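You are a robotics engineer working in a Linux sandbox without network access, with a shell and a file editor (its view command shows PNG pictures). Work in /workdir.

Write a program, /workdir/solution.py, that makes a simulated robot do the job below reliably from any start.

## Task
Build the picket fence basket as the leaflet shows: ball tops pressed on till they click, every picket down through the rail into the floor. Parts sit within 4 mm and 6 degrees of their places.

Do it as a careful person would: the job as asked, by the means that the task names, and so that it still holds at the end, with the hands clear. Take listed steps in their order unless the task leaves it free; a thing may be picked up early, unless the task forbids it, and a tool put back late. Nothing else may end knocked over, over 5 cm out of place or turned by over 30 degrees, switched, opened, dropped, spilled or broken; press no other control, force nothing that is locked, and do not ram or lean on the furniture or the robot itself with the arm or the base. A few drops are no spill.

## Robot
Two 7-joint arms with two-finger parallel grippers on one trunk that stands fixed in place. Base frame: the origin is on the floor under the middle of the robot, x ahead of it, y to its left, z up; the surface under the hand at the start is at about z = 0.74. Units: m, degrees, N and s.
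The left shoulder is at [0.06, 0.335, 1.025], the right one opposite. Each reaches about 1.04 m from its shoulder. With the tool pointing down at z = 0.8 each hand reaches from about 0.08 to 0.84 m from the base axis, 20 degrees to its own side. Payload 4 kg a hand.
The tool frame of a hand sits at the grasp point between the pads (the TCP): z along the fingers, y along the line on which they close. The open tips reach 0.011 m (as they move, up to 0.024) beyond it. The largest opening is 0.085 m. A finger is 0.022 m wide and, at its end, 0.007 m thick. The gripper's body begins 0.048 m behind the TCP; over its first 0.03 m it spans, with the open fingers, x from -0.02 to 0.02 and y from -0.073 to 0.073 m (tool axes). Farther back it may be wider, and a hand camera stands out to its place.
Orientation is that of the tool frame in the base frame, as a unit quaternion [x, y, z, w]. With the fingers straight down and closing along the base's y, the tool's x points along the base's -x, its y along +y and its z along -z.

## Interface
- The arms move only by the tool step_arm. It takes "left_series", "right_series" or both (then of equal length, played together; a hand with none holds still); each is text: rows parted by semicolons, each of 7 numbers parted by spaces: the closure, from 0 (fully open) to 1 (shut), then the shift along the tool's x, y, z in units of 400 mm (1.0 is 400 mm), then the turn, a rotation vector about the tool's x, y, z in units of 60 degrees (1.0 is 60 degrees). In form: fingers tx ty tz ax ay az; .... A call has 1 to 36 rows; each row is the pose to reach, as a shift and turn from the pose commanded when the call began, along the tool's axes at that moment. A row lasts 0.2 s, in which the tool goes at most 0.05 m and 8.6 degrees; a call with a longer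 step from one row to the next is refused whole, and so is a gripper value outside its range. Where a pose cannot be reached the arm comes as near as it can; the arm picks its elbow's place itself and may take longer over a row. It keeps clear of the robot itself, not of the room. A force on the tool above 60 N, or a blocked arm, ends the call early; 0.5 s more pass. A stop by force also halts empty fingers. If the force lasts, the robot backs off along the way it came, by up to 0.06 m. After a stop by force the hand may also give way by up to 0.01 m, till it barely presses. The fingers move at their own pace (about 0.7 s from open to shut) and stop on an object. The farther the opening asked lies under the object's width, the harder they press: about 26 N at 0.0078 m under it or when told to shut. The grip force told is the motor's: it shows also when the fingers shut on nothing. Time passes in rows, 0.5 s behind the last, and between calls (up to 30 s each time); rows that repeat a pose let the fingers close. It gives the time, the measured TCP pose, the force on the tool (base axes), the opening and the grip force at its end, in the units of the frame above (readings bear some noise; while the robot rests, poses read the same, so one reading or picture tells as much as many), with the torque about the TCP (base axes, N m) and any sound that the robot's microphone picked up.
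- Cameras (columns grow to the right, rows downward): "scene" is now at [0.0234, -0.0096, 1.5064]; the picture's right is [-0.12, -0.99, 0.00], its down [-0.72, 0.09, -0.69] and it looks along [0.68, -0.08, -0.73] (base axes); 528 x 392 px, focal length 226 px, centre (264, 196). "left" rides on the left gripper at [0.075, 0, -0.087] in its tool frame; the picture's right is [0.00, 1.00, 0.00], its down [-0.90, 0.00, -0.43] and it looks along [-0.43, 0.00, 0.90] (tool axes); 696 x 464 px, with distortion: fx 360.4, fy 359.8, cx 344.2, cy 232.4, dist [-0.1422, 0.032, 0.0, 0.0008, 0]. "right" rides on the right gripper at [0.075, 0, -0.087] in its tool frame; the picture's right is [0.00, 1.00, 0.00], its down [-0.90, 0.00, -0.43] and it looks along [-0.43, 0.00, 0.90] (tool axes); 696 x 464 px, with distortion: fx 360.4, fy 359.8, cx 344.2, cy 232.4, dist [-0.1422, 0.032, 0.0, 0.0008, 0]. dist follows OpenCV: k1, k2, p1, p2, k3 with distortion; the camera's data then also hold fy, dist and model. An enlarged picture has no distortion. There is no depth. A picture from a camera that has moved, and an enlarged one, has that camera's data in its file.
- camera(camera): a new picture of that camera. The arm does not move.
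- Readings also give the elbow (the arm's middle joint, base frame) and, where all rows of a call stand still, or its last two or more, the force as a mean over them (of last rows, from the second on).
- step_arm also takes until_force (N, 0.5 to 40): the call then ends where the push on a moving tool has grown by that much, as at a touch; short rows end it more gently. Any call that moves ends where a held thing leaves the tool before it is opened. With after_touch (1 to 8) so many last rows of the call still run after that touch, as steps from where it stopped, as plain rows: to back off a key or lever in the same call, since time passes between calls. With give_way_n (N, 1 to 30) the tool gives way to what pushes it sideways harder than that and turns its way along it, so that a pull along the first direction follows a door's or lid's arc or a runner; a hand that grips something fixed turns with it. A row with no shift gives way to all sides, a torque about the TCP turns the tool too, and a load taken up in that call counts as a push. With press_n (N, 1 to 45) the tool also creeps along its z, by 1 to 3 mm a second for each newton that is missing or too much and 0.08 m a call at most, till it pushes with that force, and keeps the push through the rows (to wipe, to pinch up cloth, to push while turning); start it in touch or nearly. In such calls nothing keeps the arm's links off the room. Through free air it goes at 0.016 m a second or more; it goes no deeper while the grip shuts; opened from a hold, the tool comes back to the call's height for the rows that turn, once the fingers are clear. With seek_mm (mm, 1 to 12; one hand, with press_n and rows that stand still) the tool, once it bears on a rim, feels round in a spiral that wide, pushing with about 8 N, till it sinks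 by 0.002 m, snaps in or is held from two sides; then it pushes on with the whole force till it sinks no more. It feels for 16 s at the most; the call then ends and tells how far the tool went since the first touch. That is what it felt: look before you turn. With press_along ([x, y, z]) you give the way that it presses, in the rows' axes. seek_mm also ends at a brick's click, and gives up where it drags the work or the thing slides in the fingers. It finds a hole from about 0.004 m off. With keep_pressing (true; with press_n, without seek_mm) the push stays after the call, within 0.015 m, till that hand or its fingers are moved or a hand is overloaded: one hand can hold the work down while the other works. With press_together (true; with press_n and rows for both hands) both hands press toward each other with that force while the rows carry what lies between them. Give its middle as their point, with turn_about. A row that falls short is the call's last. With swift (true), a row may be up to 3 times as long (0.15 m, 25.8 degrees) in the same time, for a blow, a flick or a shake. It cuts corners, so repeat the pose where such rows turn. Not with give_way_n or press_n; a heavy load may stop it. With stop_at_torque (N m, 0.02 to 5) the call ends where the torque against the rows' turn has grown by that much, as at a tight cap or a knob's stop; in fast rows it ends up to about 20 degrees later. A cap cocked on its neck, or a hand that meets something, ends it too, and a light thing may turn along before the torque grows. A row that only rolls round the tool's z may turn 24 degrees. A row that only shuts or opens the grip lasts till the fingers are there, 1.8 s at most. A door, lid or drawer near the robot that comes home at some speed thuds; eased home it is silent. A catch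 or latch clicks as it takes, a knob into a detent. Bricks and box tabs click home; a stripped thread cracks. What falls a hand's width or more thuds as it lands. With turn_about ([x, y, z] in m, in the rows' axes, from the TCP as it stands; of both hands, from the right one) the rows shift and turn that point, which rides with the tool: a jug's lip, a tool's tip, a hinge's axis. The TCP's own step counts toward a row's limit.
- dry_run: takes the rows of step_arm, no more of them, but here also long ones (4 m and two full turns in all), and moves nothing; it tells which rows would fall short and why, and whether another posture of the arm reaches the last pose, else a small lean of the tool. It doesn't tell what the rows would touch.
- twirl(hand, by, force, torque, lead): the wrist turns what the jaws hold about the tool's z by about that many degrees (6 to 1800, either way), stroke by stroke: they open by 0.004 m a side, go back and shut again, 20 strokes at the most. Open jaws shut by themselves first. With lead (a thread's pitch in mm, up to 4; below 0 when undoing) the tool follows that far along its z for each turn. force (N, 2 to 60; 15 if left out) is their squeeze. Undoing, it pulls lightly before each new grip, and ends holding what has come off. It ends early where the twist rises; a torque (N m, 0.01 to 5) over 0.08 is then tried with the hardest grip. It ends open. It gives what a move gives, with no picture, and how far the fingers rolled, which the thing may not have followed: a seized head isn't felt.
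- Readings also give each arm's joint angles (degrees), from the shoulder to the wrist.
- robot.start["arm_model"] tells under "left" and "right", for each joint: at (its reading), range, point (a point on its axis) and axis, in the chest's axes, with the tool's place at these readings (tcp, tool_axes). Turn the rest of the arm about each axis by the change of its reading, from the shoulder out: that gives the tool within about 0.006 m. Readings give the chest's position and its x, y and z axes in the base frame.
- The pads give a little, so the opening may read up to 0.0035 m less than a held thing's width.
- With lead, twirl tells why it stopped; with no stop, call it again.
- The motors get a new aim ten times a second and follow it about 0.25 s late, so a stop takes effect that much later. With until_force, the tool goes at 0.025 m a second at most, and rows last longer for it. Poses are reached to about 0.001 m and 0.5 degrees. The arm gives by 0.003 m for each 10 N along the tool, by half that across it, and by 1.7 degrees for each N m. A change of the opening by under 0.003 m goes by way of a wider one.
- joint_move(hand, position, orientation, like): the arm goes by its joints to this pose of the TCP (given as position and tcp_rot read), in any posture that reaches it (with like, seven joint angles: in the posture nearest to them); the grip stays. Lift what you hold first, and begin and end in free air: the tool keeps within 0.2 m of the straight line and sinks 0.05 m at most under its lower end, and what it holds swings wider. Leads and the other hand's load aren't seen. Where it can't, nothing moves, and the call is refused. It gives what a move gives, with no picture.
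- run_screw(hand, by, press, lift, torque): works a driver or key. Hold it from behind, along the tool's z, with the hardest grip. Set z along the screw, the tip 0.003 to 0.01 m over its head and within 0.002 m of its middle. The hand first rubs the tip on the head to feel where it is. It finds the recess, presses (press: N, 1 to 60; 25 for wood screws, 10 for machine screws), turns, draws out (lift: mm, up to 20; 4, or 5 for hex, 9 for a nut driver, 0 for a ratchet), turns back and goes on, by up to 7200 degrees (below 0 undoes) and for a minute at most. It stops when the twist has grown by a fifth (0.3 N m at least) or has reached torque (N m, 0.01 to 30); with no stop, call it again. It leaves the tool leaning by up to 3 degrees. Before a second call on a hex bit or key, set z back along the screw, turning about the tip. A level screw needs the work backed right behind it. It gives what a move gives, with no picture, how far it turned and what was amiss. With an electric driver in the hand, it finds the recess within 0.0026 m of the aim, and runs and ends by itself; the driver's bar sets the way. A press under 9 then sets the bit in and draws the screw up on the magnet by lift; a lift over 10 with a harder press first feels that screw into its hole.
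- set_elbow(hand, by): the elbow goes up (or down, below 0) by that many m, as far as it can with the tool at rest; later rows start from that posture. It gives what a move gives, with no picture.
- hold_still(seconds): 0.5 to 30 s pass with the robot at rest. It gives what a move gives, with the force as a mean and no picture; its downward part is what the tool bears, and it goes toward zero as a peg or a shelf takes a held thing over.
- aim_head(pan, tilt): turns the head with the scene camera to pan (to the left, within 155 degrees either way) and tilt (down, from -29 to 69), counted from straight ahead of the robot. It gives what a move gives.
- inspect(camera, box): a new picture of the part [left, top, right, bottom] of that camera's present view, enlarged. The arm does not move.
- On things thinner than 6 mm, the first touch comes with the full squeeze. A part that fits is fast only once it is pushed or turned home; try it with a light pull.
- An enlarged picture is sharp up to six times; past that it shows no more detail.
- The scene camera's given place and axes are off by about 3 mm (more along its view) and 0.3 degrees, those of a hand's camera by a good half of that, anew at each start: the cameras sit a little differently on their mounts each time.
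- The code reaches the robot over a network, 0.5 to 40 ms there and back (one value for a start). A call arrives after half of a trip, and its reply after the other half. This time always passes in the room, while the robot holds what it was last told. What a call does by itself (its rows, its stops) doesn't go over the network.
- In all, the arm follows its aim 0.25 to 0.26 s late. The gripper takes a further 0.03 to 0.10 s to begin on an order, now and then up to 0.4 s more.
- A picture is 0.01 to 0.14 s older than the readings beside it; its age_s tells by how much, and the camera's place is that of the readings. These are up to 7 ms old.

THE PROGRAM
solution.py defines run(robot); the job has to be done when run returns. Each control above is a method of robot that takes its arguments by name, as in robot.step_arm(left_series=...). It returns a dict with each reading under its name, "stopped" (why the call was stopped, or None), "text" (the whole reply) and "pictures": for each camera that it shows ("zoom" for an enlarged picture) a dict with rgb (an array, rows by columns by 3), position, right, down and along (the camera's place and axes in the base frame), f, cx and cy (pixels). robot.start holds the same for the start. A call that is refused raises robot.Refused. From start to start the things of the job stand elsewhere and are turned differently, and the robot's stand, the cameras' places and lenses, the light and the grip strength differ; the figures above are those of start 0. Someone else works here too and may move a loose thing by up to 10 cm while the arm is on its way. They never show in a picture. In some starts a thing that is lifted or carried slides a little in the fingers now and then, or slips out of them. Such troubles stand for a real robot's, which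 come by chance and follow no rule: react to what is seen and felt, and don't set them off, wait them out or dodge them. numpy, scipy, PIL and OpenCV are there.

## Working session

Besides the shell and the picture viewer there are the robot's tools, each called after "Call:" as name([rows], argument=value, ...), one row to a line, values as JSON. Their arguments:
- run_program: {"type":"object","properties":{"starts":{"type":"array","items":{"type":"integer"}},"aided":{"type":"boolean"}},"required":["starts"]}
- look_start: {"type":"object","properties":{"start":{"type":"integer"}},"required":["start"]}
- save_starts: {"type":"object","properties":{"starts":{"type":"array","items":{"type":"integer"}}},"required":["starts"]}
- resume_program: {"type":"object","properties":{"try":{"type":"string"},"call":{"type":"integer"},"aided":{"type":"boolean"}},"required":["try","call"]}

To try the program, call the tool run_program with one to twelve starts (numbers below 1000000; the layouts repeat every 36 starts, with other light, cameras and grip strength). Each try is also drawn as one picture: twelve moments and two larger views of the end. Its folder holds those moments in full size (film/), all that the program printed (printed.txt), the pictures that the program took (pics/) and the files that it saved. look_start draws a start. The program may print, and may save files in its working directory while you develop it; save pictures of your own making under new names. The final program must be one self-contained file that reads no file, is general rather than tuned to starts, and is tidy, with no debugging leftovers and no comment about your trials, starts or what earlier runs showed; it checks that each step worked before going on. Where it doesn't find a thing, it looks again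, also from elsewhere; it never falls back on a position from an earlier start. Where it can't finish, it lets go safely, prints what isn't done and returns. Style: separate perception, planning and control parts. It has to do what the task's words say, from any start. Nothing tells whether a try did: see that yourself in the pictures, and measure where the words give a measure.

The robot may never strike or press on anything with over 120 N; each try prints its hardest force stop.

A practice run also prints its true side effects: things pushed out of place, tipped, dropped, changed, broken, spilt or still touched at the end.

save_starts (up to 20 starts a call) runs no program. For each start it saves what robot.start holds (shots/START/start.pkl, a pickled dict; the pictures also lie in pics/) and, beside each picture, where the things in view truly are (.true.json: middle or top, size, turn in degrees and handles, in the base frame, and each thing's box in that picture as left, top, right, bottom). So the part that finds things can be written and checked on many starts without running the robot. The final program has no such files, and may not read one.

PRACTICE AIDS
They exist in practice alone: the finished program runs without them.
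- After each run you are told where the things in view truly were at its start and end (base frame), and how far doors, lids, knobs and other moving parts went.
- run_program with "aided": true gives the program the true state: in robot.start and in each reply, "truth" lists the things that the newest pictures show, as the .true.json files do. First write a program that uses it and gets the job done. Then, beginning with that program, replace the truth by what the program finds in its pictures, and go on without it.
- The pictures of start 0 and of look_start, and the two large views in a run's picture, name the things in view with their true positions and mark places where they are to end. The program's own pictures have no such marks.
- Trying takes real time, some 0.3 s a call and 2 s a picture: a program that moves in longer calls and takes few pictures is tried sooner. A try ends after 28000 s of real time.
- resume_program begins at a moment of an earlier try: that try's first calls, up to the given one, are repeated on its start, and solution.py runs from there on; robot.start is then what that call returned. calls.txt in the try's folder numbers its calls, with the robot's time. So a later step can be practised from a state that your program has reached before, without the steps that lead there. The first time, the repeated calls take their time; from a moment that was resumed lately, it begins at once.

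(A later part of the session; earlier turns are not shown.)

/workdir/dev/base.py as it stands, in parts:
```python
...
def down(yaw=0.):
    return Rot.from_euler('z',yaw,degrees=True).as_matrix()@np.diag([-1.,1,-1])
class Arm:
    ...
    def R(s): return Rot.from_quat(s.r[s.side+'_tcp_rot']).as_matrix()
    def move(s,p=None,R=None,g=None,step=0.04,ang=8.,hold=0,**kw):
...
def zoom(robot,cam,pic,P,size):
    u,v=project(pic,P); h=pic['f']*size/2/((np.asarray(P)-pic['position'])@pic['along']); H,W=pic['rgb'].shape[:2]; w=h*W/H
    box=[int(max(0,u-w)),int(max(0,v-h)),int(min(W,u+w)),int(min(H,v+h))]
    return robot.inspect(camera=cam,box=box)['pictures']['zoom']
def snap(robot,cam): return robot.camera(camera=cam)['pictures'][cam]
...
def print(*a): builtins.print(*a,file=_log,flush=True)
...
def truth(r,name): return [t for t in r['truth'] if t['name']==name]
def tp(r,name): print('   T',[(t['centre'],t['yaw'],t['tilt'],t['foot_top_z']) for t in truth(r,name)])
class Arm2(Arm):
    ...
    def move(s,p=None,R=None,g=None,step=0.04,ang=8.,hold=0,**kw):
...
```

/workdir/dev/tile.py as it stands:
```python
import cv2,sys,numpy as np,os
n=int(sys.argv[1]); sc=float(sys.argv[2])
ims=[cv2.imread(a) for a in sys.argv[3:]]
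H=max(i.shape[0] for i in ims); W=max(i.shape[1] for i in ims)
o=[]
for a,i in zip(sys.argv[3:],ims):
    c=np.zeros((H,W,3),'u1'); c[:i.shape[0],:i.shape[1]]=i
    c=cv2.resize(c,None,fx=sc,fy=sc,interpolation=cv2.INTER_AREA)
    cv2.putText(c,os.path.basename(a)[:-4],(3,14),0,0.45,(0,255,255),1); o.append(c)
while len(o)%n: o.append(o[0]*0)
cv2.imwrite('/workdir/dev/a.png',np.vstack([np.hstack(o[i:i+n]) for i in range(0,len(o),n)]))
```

```bash
cd /workdir; d=$(ls -d runs/*|tail -1); sed -E 's/F \[[^]]*\] w [0-9.]* [-0-9.]*//' $d/log.txt | tr -s ' '
```

```text
l 2.4s 3.1 [0.4593, 0.3106, 0.9206] e [-0.7 0.6 0.6] [-0.2 0.3 -0.1] [ -3 21 -7 106 3 54 84]
l 0.5s 3.8 [0.4595, 0.3103, 0.921] e [-0.5 0.3 1. ] [-0.2 0.2 -0.2] [ -3 21 -7 106 3 54 84]
l 0.5s 4.6 [0.4595, 0.3103, 0.921] e [-0.5 0.3 1. ] [-0.2 0.2 -0.2] [ -3 21 -7 106 3 54 84]
l 1.7s 6.9 [0.4595, 0.3103, 0.9209] e [-0.5 0.3 0.9] [-0.2 0.2 -0.2] [ -3 21 -7 106 3 54 84]
l 1.0s 7.7 [0.4597, 0.3101, 0.9103] e [-0.3 0.1 0.3] [-0.2 0.3 -0.2] [ -3 22 -7 107 3 52 84]
l 0.7s 8.4 [0.4596, 0.3101, 0.9107] e [-0.4 0.1 0.7] [-0.2 0.2 -0.2] [ -3 22 -7 107 3 52 84]
l 1.5s 10.1 [0.4602, 0.3099, 0.9004] e [ 0.2 -0.1 0.4] [-0.2 0.3 -0.2] [ -3 23 -7 107 4 50 84]
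l 0.7s 10.9 [0.4603, 0.3099, 0.9007] e [-0.2 -0.1 0.7] [-0.2 0.2 -0.2] [ -3 23 -7 107 4 50 84]
l 0.7s 11.6 [0.4603, 0.3099, 0.9007] e [-0.2 -0.6 0.7] [-0.2 0.2 -0.2] [ -3 23 -7 107 4 50 84]

l 2.0s 14.2 [0.599, 0.0009, 0.8996] e [-1. 0.9 -0.4] [0.2 0.1 0.1] [ 19 61 -24 37 8 91 117]
l hs 16.2 [0.5991, 0.0009, 0.8996] e [-0.9 0.9 -0.4] [ 0.1 -0.1 0.3] [ 19 61 -24 38 8 91 117]
l 0.5s 16.9 [0.5991, 0.001, 0.8996] e [-0.9 1. -0.4] [ 0.1 -0.1 0.3] [ 19 61 -24 38 8 91 117]
l 0.7s 17.7 [0.5991, 0.0009, 0.8996] e [-0.9 0.9 -0.4] [ 0.1 -0.1 0.3] [ 19 61 -24 38 8 91 117]
l 1.5s 20.0 [0.5991, 0.0009, 0.8996] e [-0.9 0.9 -0.4] [ 0.1 -0.1 0.3] [ 19 61 -24 38 8 91 117]
l 1.3s 20.8 [0.5996, 0.0007, 0.89] e [-0.4 0.7 0. ] [ 0.1 -0.1 0.3] [ 19 62 -24 38 8 89 117]
l 0.7s 21.5 [0.5996, 0.0005, 0.8904] e [-0.4 0.5 0.4] [ 0.1 -0.1 0.3] [ 19 62 -24 39 8 89 117]
l 1.4s 23.2 [0.5995, 0.0002, 0.8798] e [-0.5 0.2 -0.2] [ 0.1 -0.1 0.3] [ 19 62 -24 40 8 88 117]
l 0.7s 24.0 [0.5995, 0.0002, 0.8801] e [-1. 0.2 0.1] [ 0.1 -0.1 0.3] [ 19 62 -24 40 8 88 117]
l 0.7s 24.7 [0.5995, 0.0002, 0.8801] e [-1. -0.3 0.1] [ 0.1 -0.1 0.3] [ 19 62 -24 40 8 88 117]

l 2.4s 27.7 [0.3508, 0.099, 0.9506] e [ 0.8 -1. 0.6] [-0.2 -0.2 0.4] [43 24 1 96 4 74 16]
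l 1.2s 28.4 [0.3505, 0.0991, 0.9505] e [ 0.5 -0.9 0.5] [-0.1 -0.1 0.1] [43 24 1 96 4 74 16]
l 0.6s 29.1 [0.3505, 0.0991, 0.9504] e [ 0.5 -0.9 0.4] [-0.1 -0.1 0.1] [43 24 1 96 4 74 16]
l 1.8s 31.5 [0.3505, 0.0991, 0.9505] e [ 0.5 -0.9 0.5] [-0.1 -0.1 0.1] [43 24 1 96 4 74 16]
l 0.7s 32.2 [0.3499, 0.1004, 0.9403] e [-0.1 0.4 0.3] [-0. 0. 0.1] [43 25 1 97 4 72 16]
l 0.7s 33.0 [0.3501, 0.0999, 0.9408] e [ 0.1 -0.1 0.8] [-0.1 -0.1 0.1] [43 25 1 97 4 72 16]
l 2.1s 34.7 [0.3503, 0.0999, 0.9302] e [ 0.3 -0.1 0.2] [-0.1 -0.1 0.1] [43 26 1 98 4 71 16]
l 0.7s 35.5 [0.3503, 0.0999, 0.9304] e [-0.2 -0.1 0.4] [-0.1 -0.1 0.1] [43 26 1 98 4 71 16]
l 0.7s 36.2 [0.3505, 0.1011, 0.9302] e [0. 0.6 0.2] [-0.1 -0.1 0.1] [43 26 1 98 4 71 16]

l 2.1s 38.5 [0.5498, 0.2002, 0.949] e [-0.2 0.2 -1. ] [-0. -0.1 0.3] [24 32 16 83 -9 67 -8]
l hs 40.5 [0.5496, 0.1997, 0.949] e [-0.4 -0.3 -1. ] [0. 0. 0.] [24 32 16 83 -9 67 -7]
l 0.7s 41.2 [0.5496, 0.1997, 0.949] e [-0.4 -0.3 -1. ] [0. 0. 0.] [24 32 16 83 -9 67 -7]
l 0.7s 42.0 [0.5496, 0.1997, 0.949] e [-0.4 -0.3 -1. ] [0. 0. 0.] [24 32 16 83 -9 67 -7]
l 1.8s 44.3 [0.5495, 0.1993, 0.949] e [-0.5 -0.7 -1. ] [0. 0. 0.] [24 32 16 83 -9 67 -7]
l 1.4s 45.1 [0.5497, 0.1997, 0.939] e [-0.3 -0.3 -1. ] [0. 0.1 0. ] [24 32 16 84 -9 66 -7]
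l 0.7s 45.8 [0.5499, 0.1996, 0.9395] e [-0.1 -0.4 -0.5] [0. 0. 0.] [24 32 16 84 -9 66 -7]
l 1.5s 47.5 [0.5498, 0.2003, 0.9292] e [-0.2 0.3 -0.8] [0. 0.1 0. ] [24 33 16 84 -9 64 -7]
l 0.7s 48.3 [0.5499, 0.2004, 0.9295] e [-0.6 0.4 -0.5] [0. 0. 0.] [24 33 16 84 -9 64 -7]
l 0.7s 49.0 [0.5507, 0.2002, 0.93] e [ 0.2 -0.3 0. ] [0. 0. 0.] [24 33 16 84 -9 64 -7]
```

```bash
cd /workdir; cat dev/base.py - > solution.py <<'E'
def run(robot):
    L=Arm2(robot,'left'); R=Arm2(robot,'right')
    sc=robot.start['pictures']['scene']
    rail=np.array(truth(robot.start,'fence rail')[0]['centre']); F=rail[:2]+[-.02,-.25]
    posts=[t['centre'] for t in truth(robot.start,'fence post')]
    ball=truth(robot.start,'ball top')[0]['centre']
    R.move([0.4,-0.35,1.06],down(-90))
    D=down(90)
    for i,(p,h) in enumerate(zip(posts,[(64,-88),(-64,-88),(64,88),(-64,88)])):
        h=F+np.array(h)/1000
        L.move([p[0],p[1],0.92],D,g=.5); L.move([p[0],p[1],0.85],D,step=.015)
        L.move(g=1,hold=2)
        L.move([p[0],p[1],0.99],D)
        L.move([h[0],h[1],0.99],D)
        L.move([h[0],h[1],0.875],D,step=.02); tp(L.r,'fence post')
        if i==0:
            zoom(robot,'scene',sc,[*h,0.82],0.14); pic=snap(robot,'left'); zoom(robot,'left',pic,[*h,0.8],0.1)
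        L.move([h[0],h[1],0.84],D,step=0.002,until_force=8); tp(L.r,'fence post')
        L.move(hold=6,press_n=20); tp(L.r,'fence post')
        L.move(g=.5,hold=2)
        L.move([h[0],h[1],0.93],D); tp(L.r,'fence post')
    zoom(robot,'scene',sc,[*F,0.82],0.24)
    print('RAIL')
    g=rail[:2]+[-.064,0]
    L.move([*g,0.93],D,g=.45); L.move([*g,0.782],D,step=.02); L.move(g=1,hold=2);tp(L.r,'fence rail')
    L.move([*g,0.92],D,step=.02); tp(L.r,'fence rail')
    g=F+[-.064,0]
    L.move([*g,0.92],D,step=.02); L.move([*g,0.895],D,step=.005);tp(L.r,'fence rail')
    zoom(robot,'scene',sc,[*F,0.85],0.24); snap(robot,'left')
    L.move([*g,0.855],D,step=.002,until_force=8);tp(L.r,'fence rail')
    L.move(g=.5,hold=2); L.move([*g,0.95],D);tp(L.r,'fence rail')
    zoom(robot,'scene',sc,[*F,0.85],0.24)
    print('BALL')
    L.move([*ball[:2],0.95],D);L.move([*ball[:2],0.82],D); pic=snap(robot,'left'); zoom(robot,'left',pic,ball,0.05); zoom(robot,'scene',sc,ball,0.1)
    L.move([*ball[:2],0.772],D,step=.01);L.move(g=1,hold=2);tp(L.r,'ball top')
    L.move([*ball[:2],0.95],D)
    h=F+[-.064,.088]
    L.move([*h,0.95],D);L.move([*h,0.912],D,step=.01);tp(L.r,'ball top'); pic=snap(robot,'left');zoom(robot,'left',pic,[*h,0.88],0.05)
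    L.move([*h,0.88],D,step=.002,until_force=6);tp(L.r,'ball top')
    for f in (10,20,30): L.move(hold=6,press_n=f); tp(L.r,'ball top')
    L.move(L.p+[0,0,.003],step=.001,until_force=5); tp(L.r,'ball top')
    L.move(g=.5,hold=2); L.move([*h,0.98],D);tp(L.r,'ball top')
    L.move([.4,.35,1.05],D)
    print('PICKET')
    D=down(-90)
    p=F+[-.14,-.225]; h=F+[.064,0]
    R.move([*p,0.96],D,g=.7); R.move([*p,0.884],D,step=.015);R.move(g=1,hold=2)
    R.move([*p,1.04],D); R.move([*h,1.04],D);R.move([*h,1.005],D,step=.01); 
    tt=lambda r:print([(t['centre'],t['yaw'],t['tilt'],t['foot_top_z']) for t in truth(r,'fence picket')][-1])
    tt(R.r)
    zoom(robot,'scene',sc,[*h,0.9],0.2); pic=snap(robot,'right'); zoom(robot,'right',pic,[*h,0.9],0.12)
    R.move([*h,0.98],D,step=.002,until_force=5); tt(R.r)
    R.move([*h,0.875],D,step=.004,until_force=8); tt(R.r)
    R.move(hold=6,press_n=15); tt(R.r)
    R.move(g=.7,hold=2); R.move([*h,1.0],D); tt(R.r)
    zoom(robot,'scene',sc,[*F,0.85],0.24)
E
```

```text
(no output)
```

Call:
run_program(starts=[2], aided=true)

```text
start 2: the program ran to its end; ended at 150 s after 92 calls; force stops 0; side effects: none; picture: runs/008_start2/film.png
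truly, at the start (base frame, m): fence rail middle [0.52, 0.28, 0.77], turned -90.0 degrees; fence post middle [0.36, 0.361, 0.813], turned -90.0 degrees; fence post middle [0.36, 0.307, 0.813], turned -90.0 degrees; fence post middle [0.36, 0.253, 0.813], turned -90.0 degrees; fence post middle [0.36, 0.199, 0.813], turned -90.0 degrees; fence picket middle [0.452, -0.195, 0.822], turned -90.0 degrees; heart picket middle [0.541, -0.195, 0.836], turned -90.0 degrees; fence picket middle [0.362, -0.14, 0.822], turned -90.0 degrees; fence picket middle [0.452, -0.14, 0.822], turned -90.0 degrees; fence picket middle [0.542, -0.14, 0.822], turned -90.0 degrees; fence picket middle [0.542, -0.305, 0.822], turned -90.0 degrees; fence picket middle [0.362, -0.25, 0.822], turned -90.0 degrees; fence picket middle [0.452, -0.25, 0.822], turned -90.0 degrees; fence picket middle [0.542, -0.25, 0.822], turned -90.0 degrees; fence picket middle [0.362, -0.195, 0.822], turned -90.0 degrees; ball top middle [0.362, 0.451, 0.755], turned 13.0 degrees
truly, at the end (base frame, m): fence rail middle [0.5, 0.03, 0.858], turned -90.0 degrees; fence post middle [0.564, -0.058, 0.815], turned -90.0 degrees; fence post middle [0.436, -0.058, 0.815], turned -71.0 degrees; fence post middle [0.564, 0.118, 0.815], turned -90.0 degrees; fence post middle [0.436, 0.117, 0.815], turned -89.0 degrees; fence picket middle [0.45, -0.195, 0.822], turned -90.0 degrees; heart picket middle [0.54, -0.195, 0.836], turned -90.0 degrees; fence picket middle [0.36, -0.14, 0.822], turned -90.0 degrees; fence picket middle [0.45, -0.14, 0.822], turned -90.0 degrees; fence picket middle [0.54, -0.14, 0.822], turned -90.0 degrees; fence picket middle [0.54, -0.305, 0.822], turned -90.0 degrees; fence picket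 middle [0.36, -0.25, 0.822], turned -90.0 degrees; fence picket middle [0.45, -0.25, 0.822], turned -90.0 degrees; fence picket middle [0.54, -0.25, 0.822], turned -90.0 degrees; fence picket middle [0.564, 0.029, 0.826], turned -90.0 degrees; ball top middle [0.436, 0.117, 0.877], turned 15.0 degrees
```

```bash
cd /workdir; d=$(ls -d runs/*|tail -1); cat $d/log.txt | tr -s ' ' | sed -E 's/ \[[-0-9 ]*\]$//; s/^( T [^)]*\)).*/\1/' | (sed -n '6,18p;/RAIL/,$p'); grep -B1 RAIL $d/log.txt; python3 dev/tile.py 3 0.8 $d/pics/*zoom.png $(ls $d/pics/0[1-9]*left.png | sed -n 2p)
```

```text
l 2.8s 13.2 [0.564, -0.0569, 0.9904] e [-0. 1.1 0.4] [ 0.1 -0.1 -0.2] F [0.1, -0.3, 0.4] w 0.0181 32.2
l 2.3s 14.9 [0.5636, -0.0577, 0.8752] e [-0.4 0.3 0.2] [-0.1 -0.2 -0.2] F [0.6, 0.0, -0.5] w 0.0181 31.2
 T [([0.564, -0.057, 0.839], -90.0, 1, [0.78, 0.897])
l 7.1s 18.7 [0.5639, -0.0584, 0.8517] e [-0.1 -0.4 11.7] [-0.1 -0.1 -0.2] F [0.0, -0.6, 1.1] w 0.0181 31.3
 >> ["stopped in row 16 (left hand): the force on the tool changed by as much as was asked; the commanded pose now lies on the row's line, as far along as the tool got"]
 T [([0.564, -0.057, 0.815], -90.0, 0, [0.757, 0.873])
l 6.3s 20.6 [0.5649, -0.0591, 0.8513] e [ 1. -0.7 -0.4] [-0.4 -0.2 -0.1] F [-4.7, 2.5, 20.5] w 0.0181 32.2
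 T [([0.565, -0.058, 0.815], -90.0, 1, [0.757, 0.873])
l 2.8s 22.3 [0.5648, -0.0591, 0.8515] e [-0.1 0. 0.2] [-0.4 -0.2 -0.1] F [-0.1, 0.5, 0.3] w 0.0425 0.1
l 0.9s 23.2 [0.5624, -0.0587, 0.9147] e [ -1.6 -0.7 -15.3] [-0. -0.3 -0.1] F [0.2, -0.5, -0.7] w 0.0425 0.0
 T [([0.564, -0.058, 0.815], -90.0, 0, [0.757, 0.873])
l 2.7s 26.1 [0.36, 0.3083, 0.9043] e [ 0. 1.3 -15.7] [-0. -0.3 -0.1] F [-0.4, 0.5, -0.7] w 0.0425 0.0
l 2.1s 27.6 [0.3585, 0.3074, 0.8339] e [ -1.5 0.4 -16.1] [ 0.1 -0.1 -0.2] F [0.0, 0.3, -0.6] w 0.0425 0.0
RAIL
l 1.3s 81.7 [0.4547, 0.2797, 0.9214] e [-1.3 -0.3 -8.6] [-0. -0.2 -0.2] F [0.0, 0.7, -0.1] w 0.0464 0.1
l 2.6s 83.8 [0.4547, 0.2797, 0.7735] e [-1.3 -0.3 -8.5] [ 0.2 -0. -0.1] F [-1.3, -1.3, 4.0] w 0.0466 0.0
l 6.2s 85.7 [0.4546, 0.2794, 0.7761] e [-1.4 -0.6 -5.9] [ 0.1 -0.1 -0.2] F [-2.3, -0.7, 10.1] w 0.0237 32.0
 T [([0.519, 0.28, 0.77], -90.0, 0, [0.766, 0.774])
l 3.3s 87.6 [0.4553, 0.2796, 0.9101] e [-0.7 -0.4 -9.9] [ 0. 0. -0.2] F [-0.2, 0.1, -0.2] w 0.0237 32.3
 T [([0.519, 0.28, 0.904], -90.0, 0, [0.9, 0.908])
l 4.4s 90.8 [0.4339, 0.0297, 0.9104] e [-2.1 -0.3 -9.6] [ 0.1 0.1 -0.2] F [-0.1, -0.3, -0.8] w 0.0237 32.1
l 3.4s 92.5 [0.4349, 0.0307, 0.8848] e [ -1.1 0.7 -10.2] [ 0. 0.2 -0.2] F [0.4, 0.2, -0.3] w 0.0237 31.8
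 T [([0.499, 0.031, 0.871], -90.0, 0, [0.867, 0.876])
l 7.4s 95.2 [0.4354, 0.0295, 0.871] e [-0.6 -0.5 16. ] [-0. -0.5 -0.1] F [-0.3, 0.2, 1.3] w 0.0237 31.6
 >> ["stopped in row 11 (left hand): the force on the tool changed by as much as was asked; the commanded pose now lies on the row's line, as far along as the tool got"]
 T [([0.5, 0.03, 0.858], -90.0, 0, [0.854, 0.862])
l 2.1s 96.5 [0.4342, 0.0305, 0.8708] e [-1.2 1. -0.2] [ 0. 0.2 -0.2] F [0.8, 0.7, 0.1] w 0.0428 0.0
l 1.6s 97.4 [0.4372, 0.0305, 0.9511] e [1.2 0.5 1.1] [-0.2 0. -0.2] F [-1.5, -0.3, 0.6] w 0.0428 0.0
 T [([0.5, 0.03, 0.858], -90.0, 0, [0.854, 0.862])
BALL
l 2.5s 100.2 [0.3615, 0.4515, 0.9497] e [-0.5 0.5 -0.3] [-0.2 0.1 -0.2] F [-0.9, 0.7, 0.1] w 0.0428 0.0
l 1.2s 101.5 [0.3625, 0.4503, 0.8201] e [ 0.5 -0.7 0.1] [ 0. 0.2 -0.1] F [-0.5, -0.4, 0.5] w 0.0428 0.1
l 1.6s 103.0 [0.3597, 0.4526, 0.7715] e [-2.3 1.6 -0.5] [ 0. 0.2 -0.1] F [-0.8, 0.1, -0.3] w 0.0428 0.0
l 2.5s 104.5 [0.36, 0.4524, 0.7717] e [-2. 1.4 -0.3] [ 0. 0.2 -0.1] F [0.7, 0.2, 0.6] w 0.0225 31.6
 T [([0.36, 0.451, 0.755], 15.0, 0, [0.74, 0.77])
l 2.3s 106.0 [0.3629, 0.4535, 0.9503] e [0.9 2.5 0.3] [-0.1 0.1 -0.1] F [-0.1, 0.8, -0.5] w 0.0225 31.6
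l 3.7s 108.5 [0.4374, 0.1199, 0.9508] e [1.4 1.9 0.8] [-0.1 -0.1 -0.2] F [0.1, 0.2, 0.0] w 0.0225 31.4
l 2.5s 109.9 [0.4358, 0.1187, 0.9121] e [-0.2 0.7 0.1] [-0.1 -0.1 -0.2] F [0.4, 0.4, -0.3] w 0.0225 31.8
 T [([0.436, 0.117, 0.895], 15.0, 0, [0.88, 0.91])
l 7.4s 113.0 [0.4355, 0.1184, 0.894] e [-0.5 0.4 14. ] [ 0. 0. -0.2] F [-0.6, 1.0, -0.6] w 0.0225 32.4
 >> ['heard: snap', "stopped in row 13 (left hand): the force on the tool changed by as much as was asked; the commanded pose now lies on the row's line, as far along as the tool got"]
 T [([0.435, 0.117, 0.877], 15.0, 0, [0.862, 0.892])
l 5.6s 114.9 [0.4362, 0.1176, 0.8937] e [ 0.7 -0.8 -0.3] [-0.2 -0.2 -0.2] F [-0.4, 0.0, 9.8] w 0.0225 31.9
 T [([0.436, 0.117, 0.877], 15.0, 0, [0.862, 0.892])
l 6.7s 116.8 [0.4372, 0.1165, 0.8934] e [ 1. -1.1 -0.3] [-0.3 -0.6 -0.2] F [-1.6, 1.9, 19.6] w 0.0225 31.8
 T [([0.437, 0.116, 0.877], 15.0, 1, [0.862, 0.892])
l 5.8s 118.7 [0.4378, 0.1162, 0.8859] e [ 0.6 -0.3 -7.5] [-0.4 -0.7 -0.2] F [-2.4, 1.7, 28.0] w 0.0225 31.9
 T [([0.438, 0.116, 0.877], 15.0, 1, [0.862, 0.892])
l 4.5s 120.0 [0.4377, 0.1162, 0.8858] e [-0.1 0. -3.1] [-0.4 -0.7 -0.1] F [-1.4, 1.7, 22.6] w 0.0225 31.8
 T [([0.438, 0.116, 0.877], 15.0, 1, [0.862, 0.892])
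l 4.1s 122.1 [0.4377, 0.1163, 0.8862] e [-0.1 0.1 -2.7] [-0.4 -0.7 -0.1] F [0.2, 1.0, 0.0] w 0.0421 0.0
l 1.8s 123.2 [0.4334, 0.1216, 0.9669] e [ -2.6 3.6 -13.1] [-0.2 0. 0. ] F [-0.3, 0.4, 0.2] w 0.0421 0.2
 T [([0.436, 0.117, 0.877], 15.0, 0, [0.862, 0.892])
l 2.1s 125.2 [0.3956, 0.3526, 1.0356] e [ -4.4 2.6 -14.4] [-0.2 0. 0. ] F [-0.3, -0.3, 1.8] w 0.0421 0.0
PICKET
r 1.7s 126.9 [0.359, -0.1946, 0.9602] e [-1. 0.4 0.2] [-0.1 -0.1 -0.2] F [0.6, -0.2, 0.1] w 0.026 0.0
r 1.8s 128.6 [0.3595, -0.1934, 0.8854] e [-0.5 1.6 1.4] [-0.1 0.1 -0.1] F [0.3, -0.2, 0.4] w 0.026 0.1
r 2.5s 130.1 [0.3595, -0.1935, 0.8854] e [-0.5 1.5 1.4] [-0.1 0.1 -0.1] F [-0.2, -0.3, -0.2] w 0.0048 29.5
r 2.6s 131.4 [0.3582, -0.1931, 1.0383] e [-1.8 1.9 -1.7] [-0. 0.2 -0.2] F [0.0, 0.8, -0.8] w 0.0048 29.3
r 4.7s 134.4 [0.5643, 0.0283, 1.0418] e [ 0.3 -1.7 1.8] [-0. 0.2 -0.2] F [-0.6, 0.0, -0.8] w 0.0048 29.5
r 3.0s 136.4 [0.5633, 0.0297, 1.0056] e [-0.7 -0.3 0.6] [-0.1 0.1 -0.1] F [0.0, 0.5, -0.5] w 0.0048 29.2
([0.563, 0.028, 0.942], -90.0, 0, [0.872, 1.012])
r 6.9s 139.6 [0.5654, 0.03, 0.9798] e [ 1.4 -0. -0.2] [-0. 0.2 -0.2] F [0.2, 0.6, 0.2] w 0.0048 29.1
([0.565, 0.029, 0.916], -90.0, 0, [0.846, 0.986])
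r 11.2s 145.4 [0.5647, 0.0307, 0.8897] e [ 0.7 0.7 14.7] [-0. 0.2 -0.2] F [0.9, 0.8, 0.8] w 0.0048 28.9
 >> ["stopped in row 26 (right hand): the force on the tool changed by as much as was asked; the commanded pose now lies on the row's line, as far along as the tool got"]
([0.564, 0.029, 0.826], -90.0, 0, [0.756, 0.896])
r 6.4s 147.3 [0.5652, 0.031, 0.8895] e [ 0.5 0.3 -0.2] [ 0. -0.2 -0.2] F [-0.8, -1.0, 14.2] w 0.0048 29.2
([0.565, 0.029, 0.826], -90.0, 0, [0.756, 0.896])
r 3.8s 149.0 [0.565, 0.0309, 0.8897] e [-0.2 -0.1 0.2] [ 0. 0. -0.2] F [-0.4, 0.0, -0.7] w 0.0258 0.0
r 1.4s 150.3 [0.5627, 0.0304, 0.9915] e [-1.3 0.4 -8.5] [ 0.1 -0.1 -0.2] F [-1.2, 0.2, 0.0] w 0.0258 0.0
([0.564, 0.029, 0.826], -90.0, 0, [0.756, 0.896])
   T [([0.564, -0.058, 0.815], -90.0, 0, [0.757, 0.873]), ([0.436, -0.058, 0.815], -71.0, 0, [0.757, 0.873]), ([0.564, 0.118, 0.815], -90.0, 0, [0.757, 0.873]), ([0.436, 0.118, 0.815], -90.0, 0, [0.757, 0.873])]
RAIL
```

View /workdir/dev/a.png

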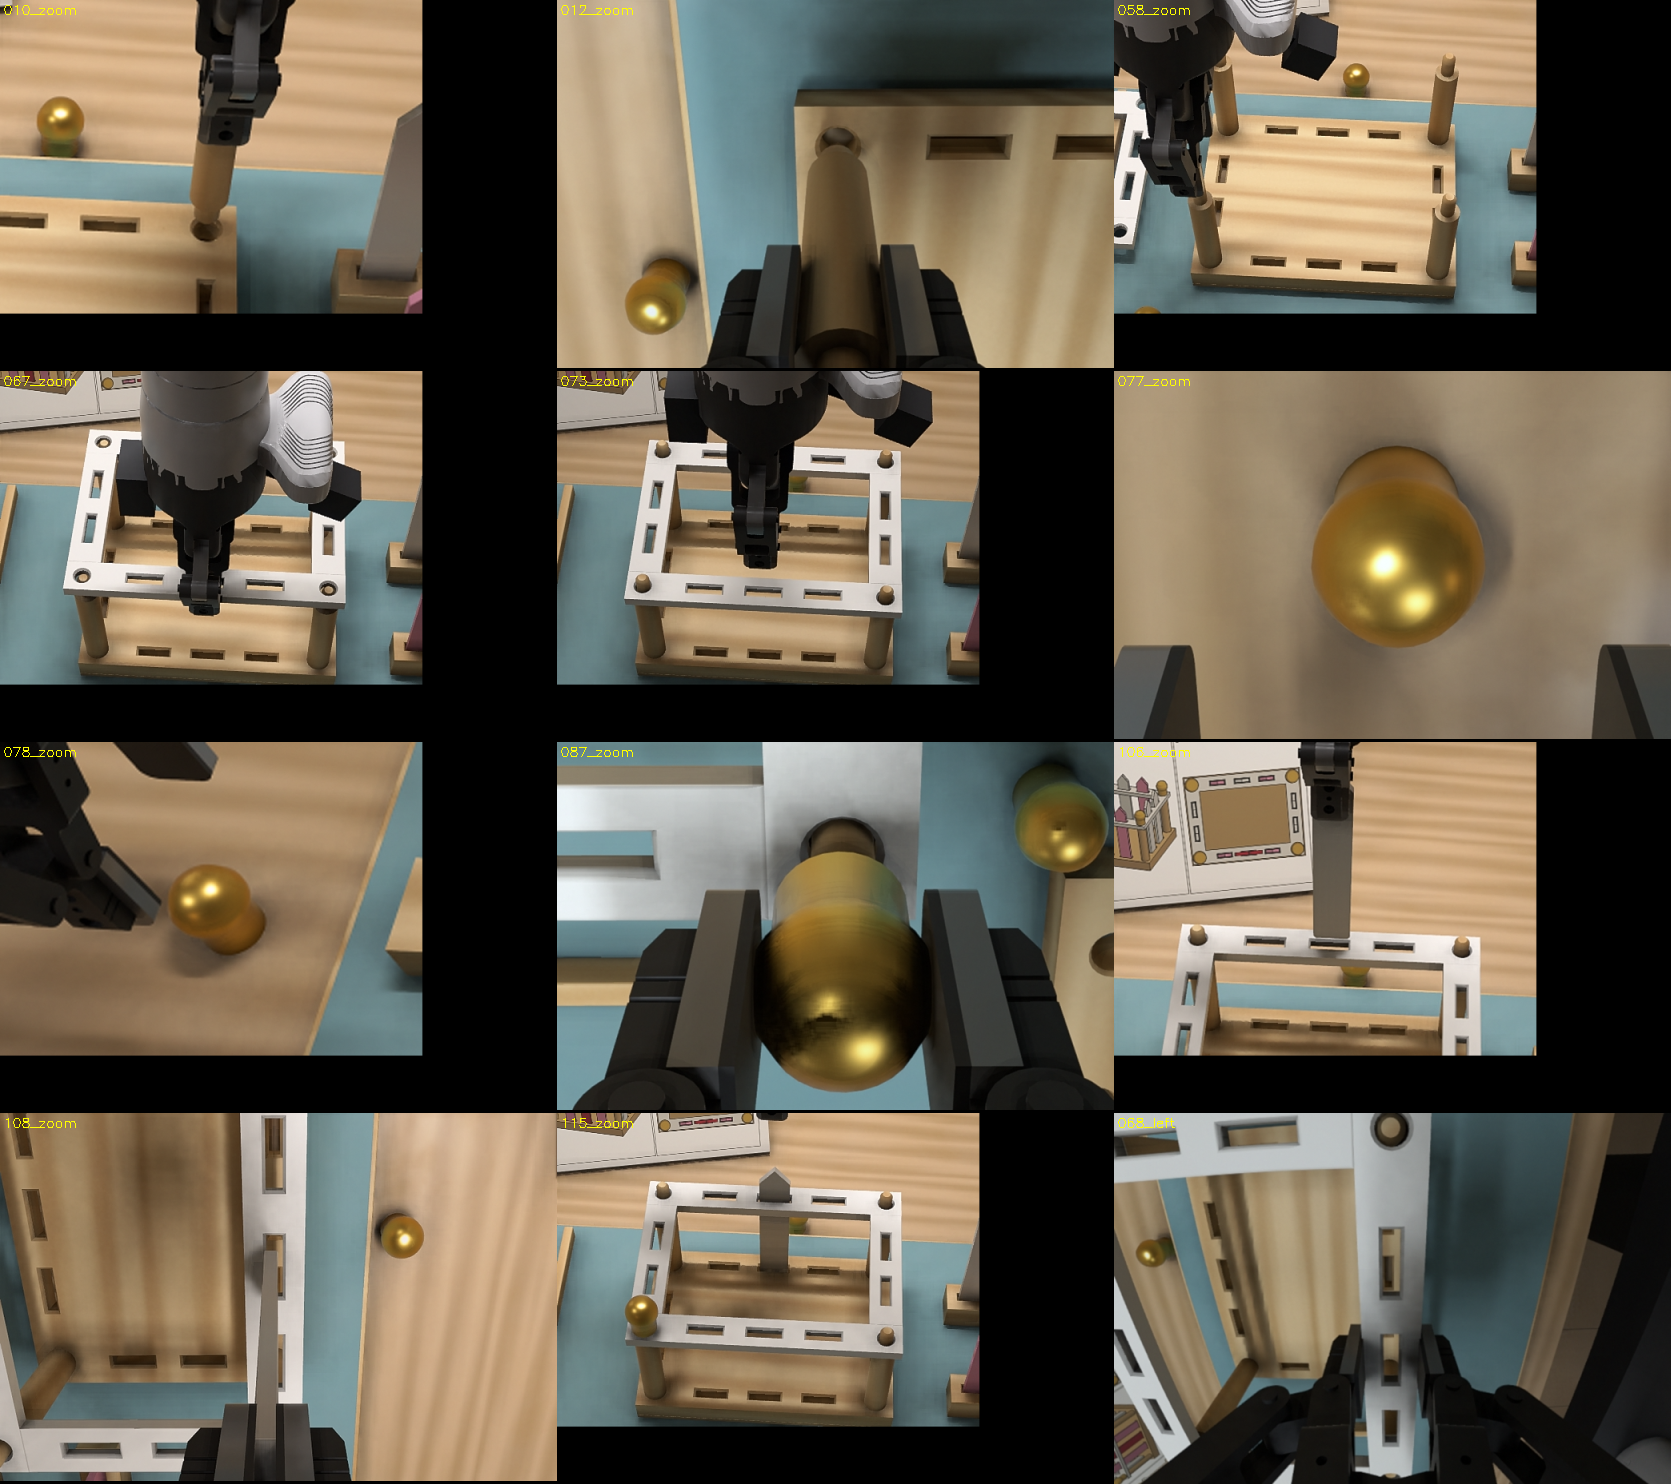

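```bash
cd /workdir; mkdir -p src; cat > dev/probe_lib.py <<'E'
import numpy as np, time, pickle, builtins
from scipy.spatial.transform import Rotation
_log=open('log.txt','w')
def log(*a): builtins.print(*a,file=_log,flush=True)
UP=np.array([0.,0,1]); CAM=np.array([.075,0,-.087])
def turn(v): return Rotation.from_rotvec(v,degrees=True).as_matrix()
def rotvec(R): return Rotation.from_matrix(R).as_rotvec(degrees=True)
def tool_axes(yaw,pitch=0.,roll=0.): return turn(UP*yaw)@np.diag([-1.,1,-1])@turn([0,pitch,0])@turn([roll,0,0])
def split(R,side):
    z=R[:,2]; ax=np.cross(-UP,z); n=np.linalg.norm(ax); t=ax/max(n,1e-9)*np.degrees(np.arctan2(n,-z[2]))
    x=turn(-t)@R[:,0]; yaw=np.degrees(np.arctan2(-x[1],-x[0])); mid=140 if side=='left' else -140
    return t,(yaw-mid+180)%360-180+mid
STD=('time_s','left_','right_','chest','head','left joints','right joints')
class Hand:
    def __init__(s,robot,side):
        s.robot=robot; s.side=side; s.r=robot.start; s.g=0.; s.cp=s.p; s.cR=s.R; s.track=None
    @property
    def p(s): return np.array(s.r[s.side+'_position'])
    @property
    def R(s): return Rotation.from_quat(s.r[s.side+'_tcp_rot']).as_matrix()
    def go(s,*way,g=None,step=.045,hold=0,**kw):
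        if g is not None: s.g=g
        P=[];p0,R0=s.cp,s.cR
        for p,R in way or [(p0,R0)]:
            p=np.array(p,float); (t0,y0),(t1,y1)=split(R0,s.side),split(R,s.side)
            n=max(1,int(np.ceil(max(np.linalg.norm(p-p0)/step,np.hypot(np.linalg.norm(t1-t0),y1-y0)/7.2))))
            P+=[(p0+(p-p0)*a,turn(t0+(t1-t0)*a)@tool_axes(y0+(y1-y0)*a)) for a in np.arange(1,n+1)/n]; p0,R0=p,R
        P+=P[-1:]*hold
        while P:
            rows=[]
            while P and len(rows)<36:
                w=rotvec(s.cR.T@P[0][1])
                if np.linalg.norm(w)>165: break
                p,R=P.pop(0); rows.append([s.g,*(s.cR.T@(p-s.cp)/.4),*(w/60)])
            t=time.time()
            s.r=r=s.robot.step_arm(**{s.side+'_series':';'.join(' '.join('%.5f'%v for v in r) for r in rows)},**kw)
            k=s.side; e=s.p-p; w=rotvec(s.R@R.T)
            tr=''
            if s.track is not None:
                T=r['truth'][s.track]; tr=(np.round(s.R.T@(T['centre']-s.p)*1000,0),T['tilt'],T['centre'])
            log(k[0],'%.1f'%(time.time()-t),r['time_s'],r[k+'_position'],'e',np.round(e*1000,1),np.round(w,1),'w',r[k+'_grip_width'],r[k+'_gripper_force'],np.round(r[k+'_joint angles']).astype(int),tr,[l for l in r['text'].split('\n') if not l.startswith(STD)] or '')
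            s.cp,s.cR=p,R
            if r['stopped'] or np.linalg.norm(e)>.003: s.cp=s.p
            if np.linalg.norm(w)>1: s.cR=s.R
            if r['stopped']: break
        return r
def look(target,yaw,pitch,dist,off=12):
    R=tool_axes(yaw,pitch); d=turn([0,-off,0])@UP
    return np.array(target)-dist*R@d-R@CAM,R
E
cat dev/probe_lib.py - > solution.py <<'E'
def run(robot):
    L=Hand(robot,'left'); R=Hand(robot,'right'); T=robot.start['truth']
    rail=np.array(T[0]['centre']); F=np.array([rail[0]-.02,rail[1]-.25,.772]); shots=[]
    def snap(H,tag):
        pic=robot.camera(camera=H.side)['pictures'][H.side]; shots.append((tag,H.side,H.p,H.R,{k:v for k,v in pic.items() if k!='rgb'}))
    for H,sg,O in ((R,-1,L),(L,1,R)):
        O.go(([.36,-sg*.45,1.05],tool_axes(-sg*30)))
        for y,p in ((0,-20),(80,5),(160,22)):
            H.go(look(F,sg*y,p,.29),hold=1); snap(H,'floor')
        for dx,dy in ((0,.15),(-.1,.25),(-.05,.4)):
            H.go(look(F+[dx,sg*dy,0],sg*90 if dy<.2 else 0,0 if dy<.2 else -12,.36),hold=1); snap(H,'survey')
    L.go(([.36,.45,1.05],tool_axes(30)))
    r=robot.aim_head(pan=float(np.degrees(np.arctan2(F[1],F[0]))),tilt=52); log(r['text'][-200:],r['pictures'].keys())
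    robot.camera(camera='scene'); robot.inspect(camera='scene',box=[204,151,324,241])
    D=tool_axes(90,15);D2=tool_axes(140,15)
    for i,h in enumerate([(64,-88),(-64,-88),(64,88),(-64,88)]):
        h=F[:2]+np.array(h)/1000; p=L.r['truth'][i+1]['centre'][:2]; L.track=i+1; log('POST',i)
        L.go((L.cp*[1,1,0]+[0,0,.94],L.cR),([*p,.93],D),g=.5); L.go(([*p,.853],D),step=.02); L.go(g=1)
        if L.go(([*p,.975],D),([*h,.975],D2),([*h,.878],D2))['stopped']: robot.camera(camera='left'); L.go(hold=4);robot.camera(camera='scene'); continue
        L.go(([*h,.845],D2),step=.004,until_force=8); L.go(g=.5)
    log('RAIL'); L.track=0; g=np.array(L.r['truth'][0]['centre'][:2])+[-.064,0]; h=F[:2]+[-.064,0]; D=tool_axes(90)
    L.go((L.cp*[1,1,0]+[0,0,.94],L.cR),([*g,.93],D),([*g,.81],D),g=.45); L.go(([*g,.782],D),step=.015); L.go(g=1)
    if not L.go(([*g,.92],D),([*h,.92],D),([*h,.895],D))['stopped']:
        L.go(([*h,.855],D),step=.004,until_force=8)
    L.go(g=.5); L.go((L.cp+[0,0,.08],L.cR))
    pickle.dump((F,shots),open('shots.pkl','wb'))
E
```

```text
(no output)
```

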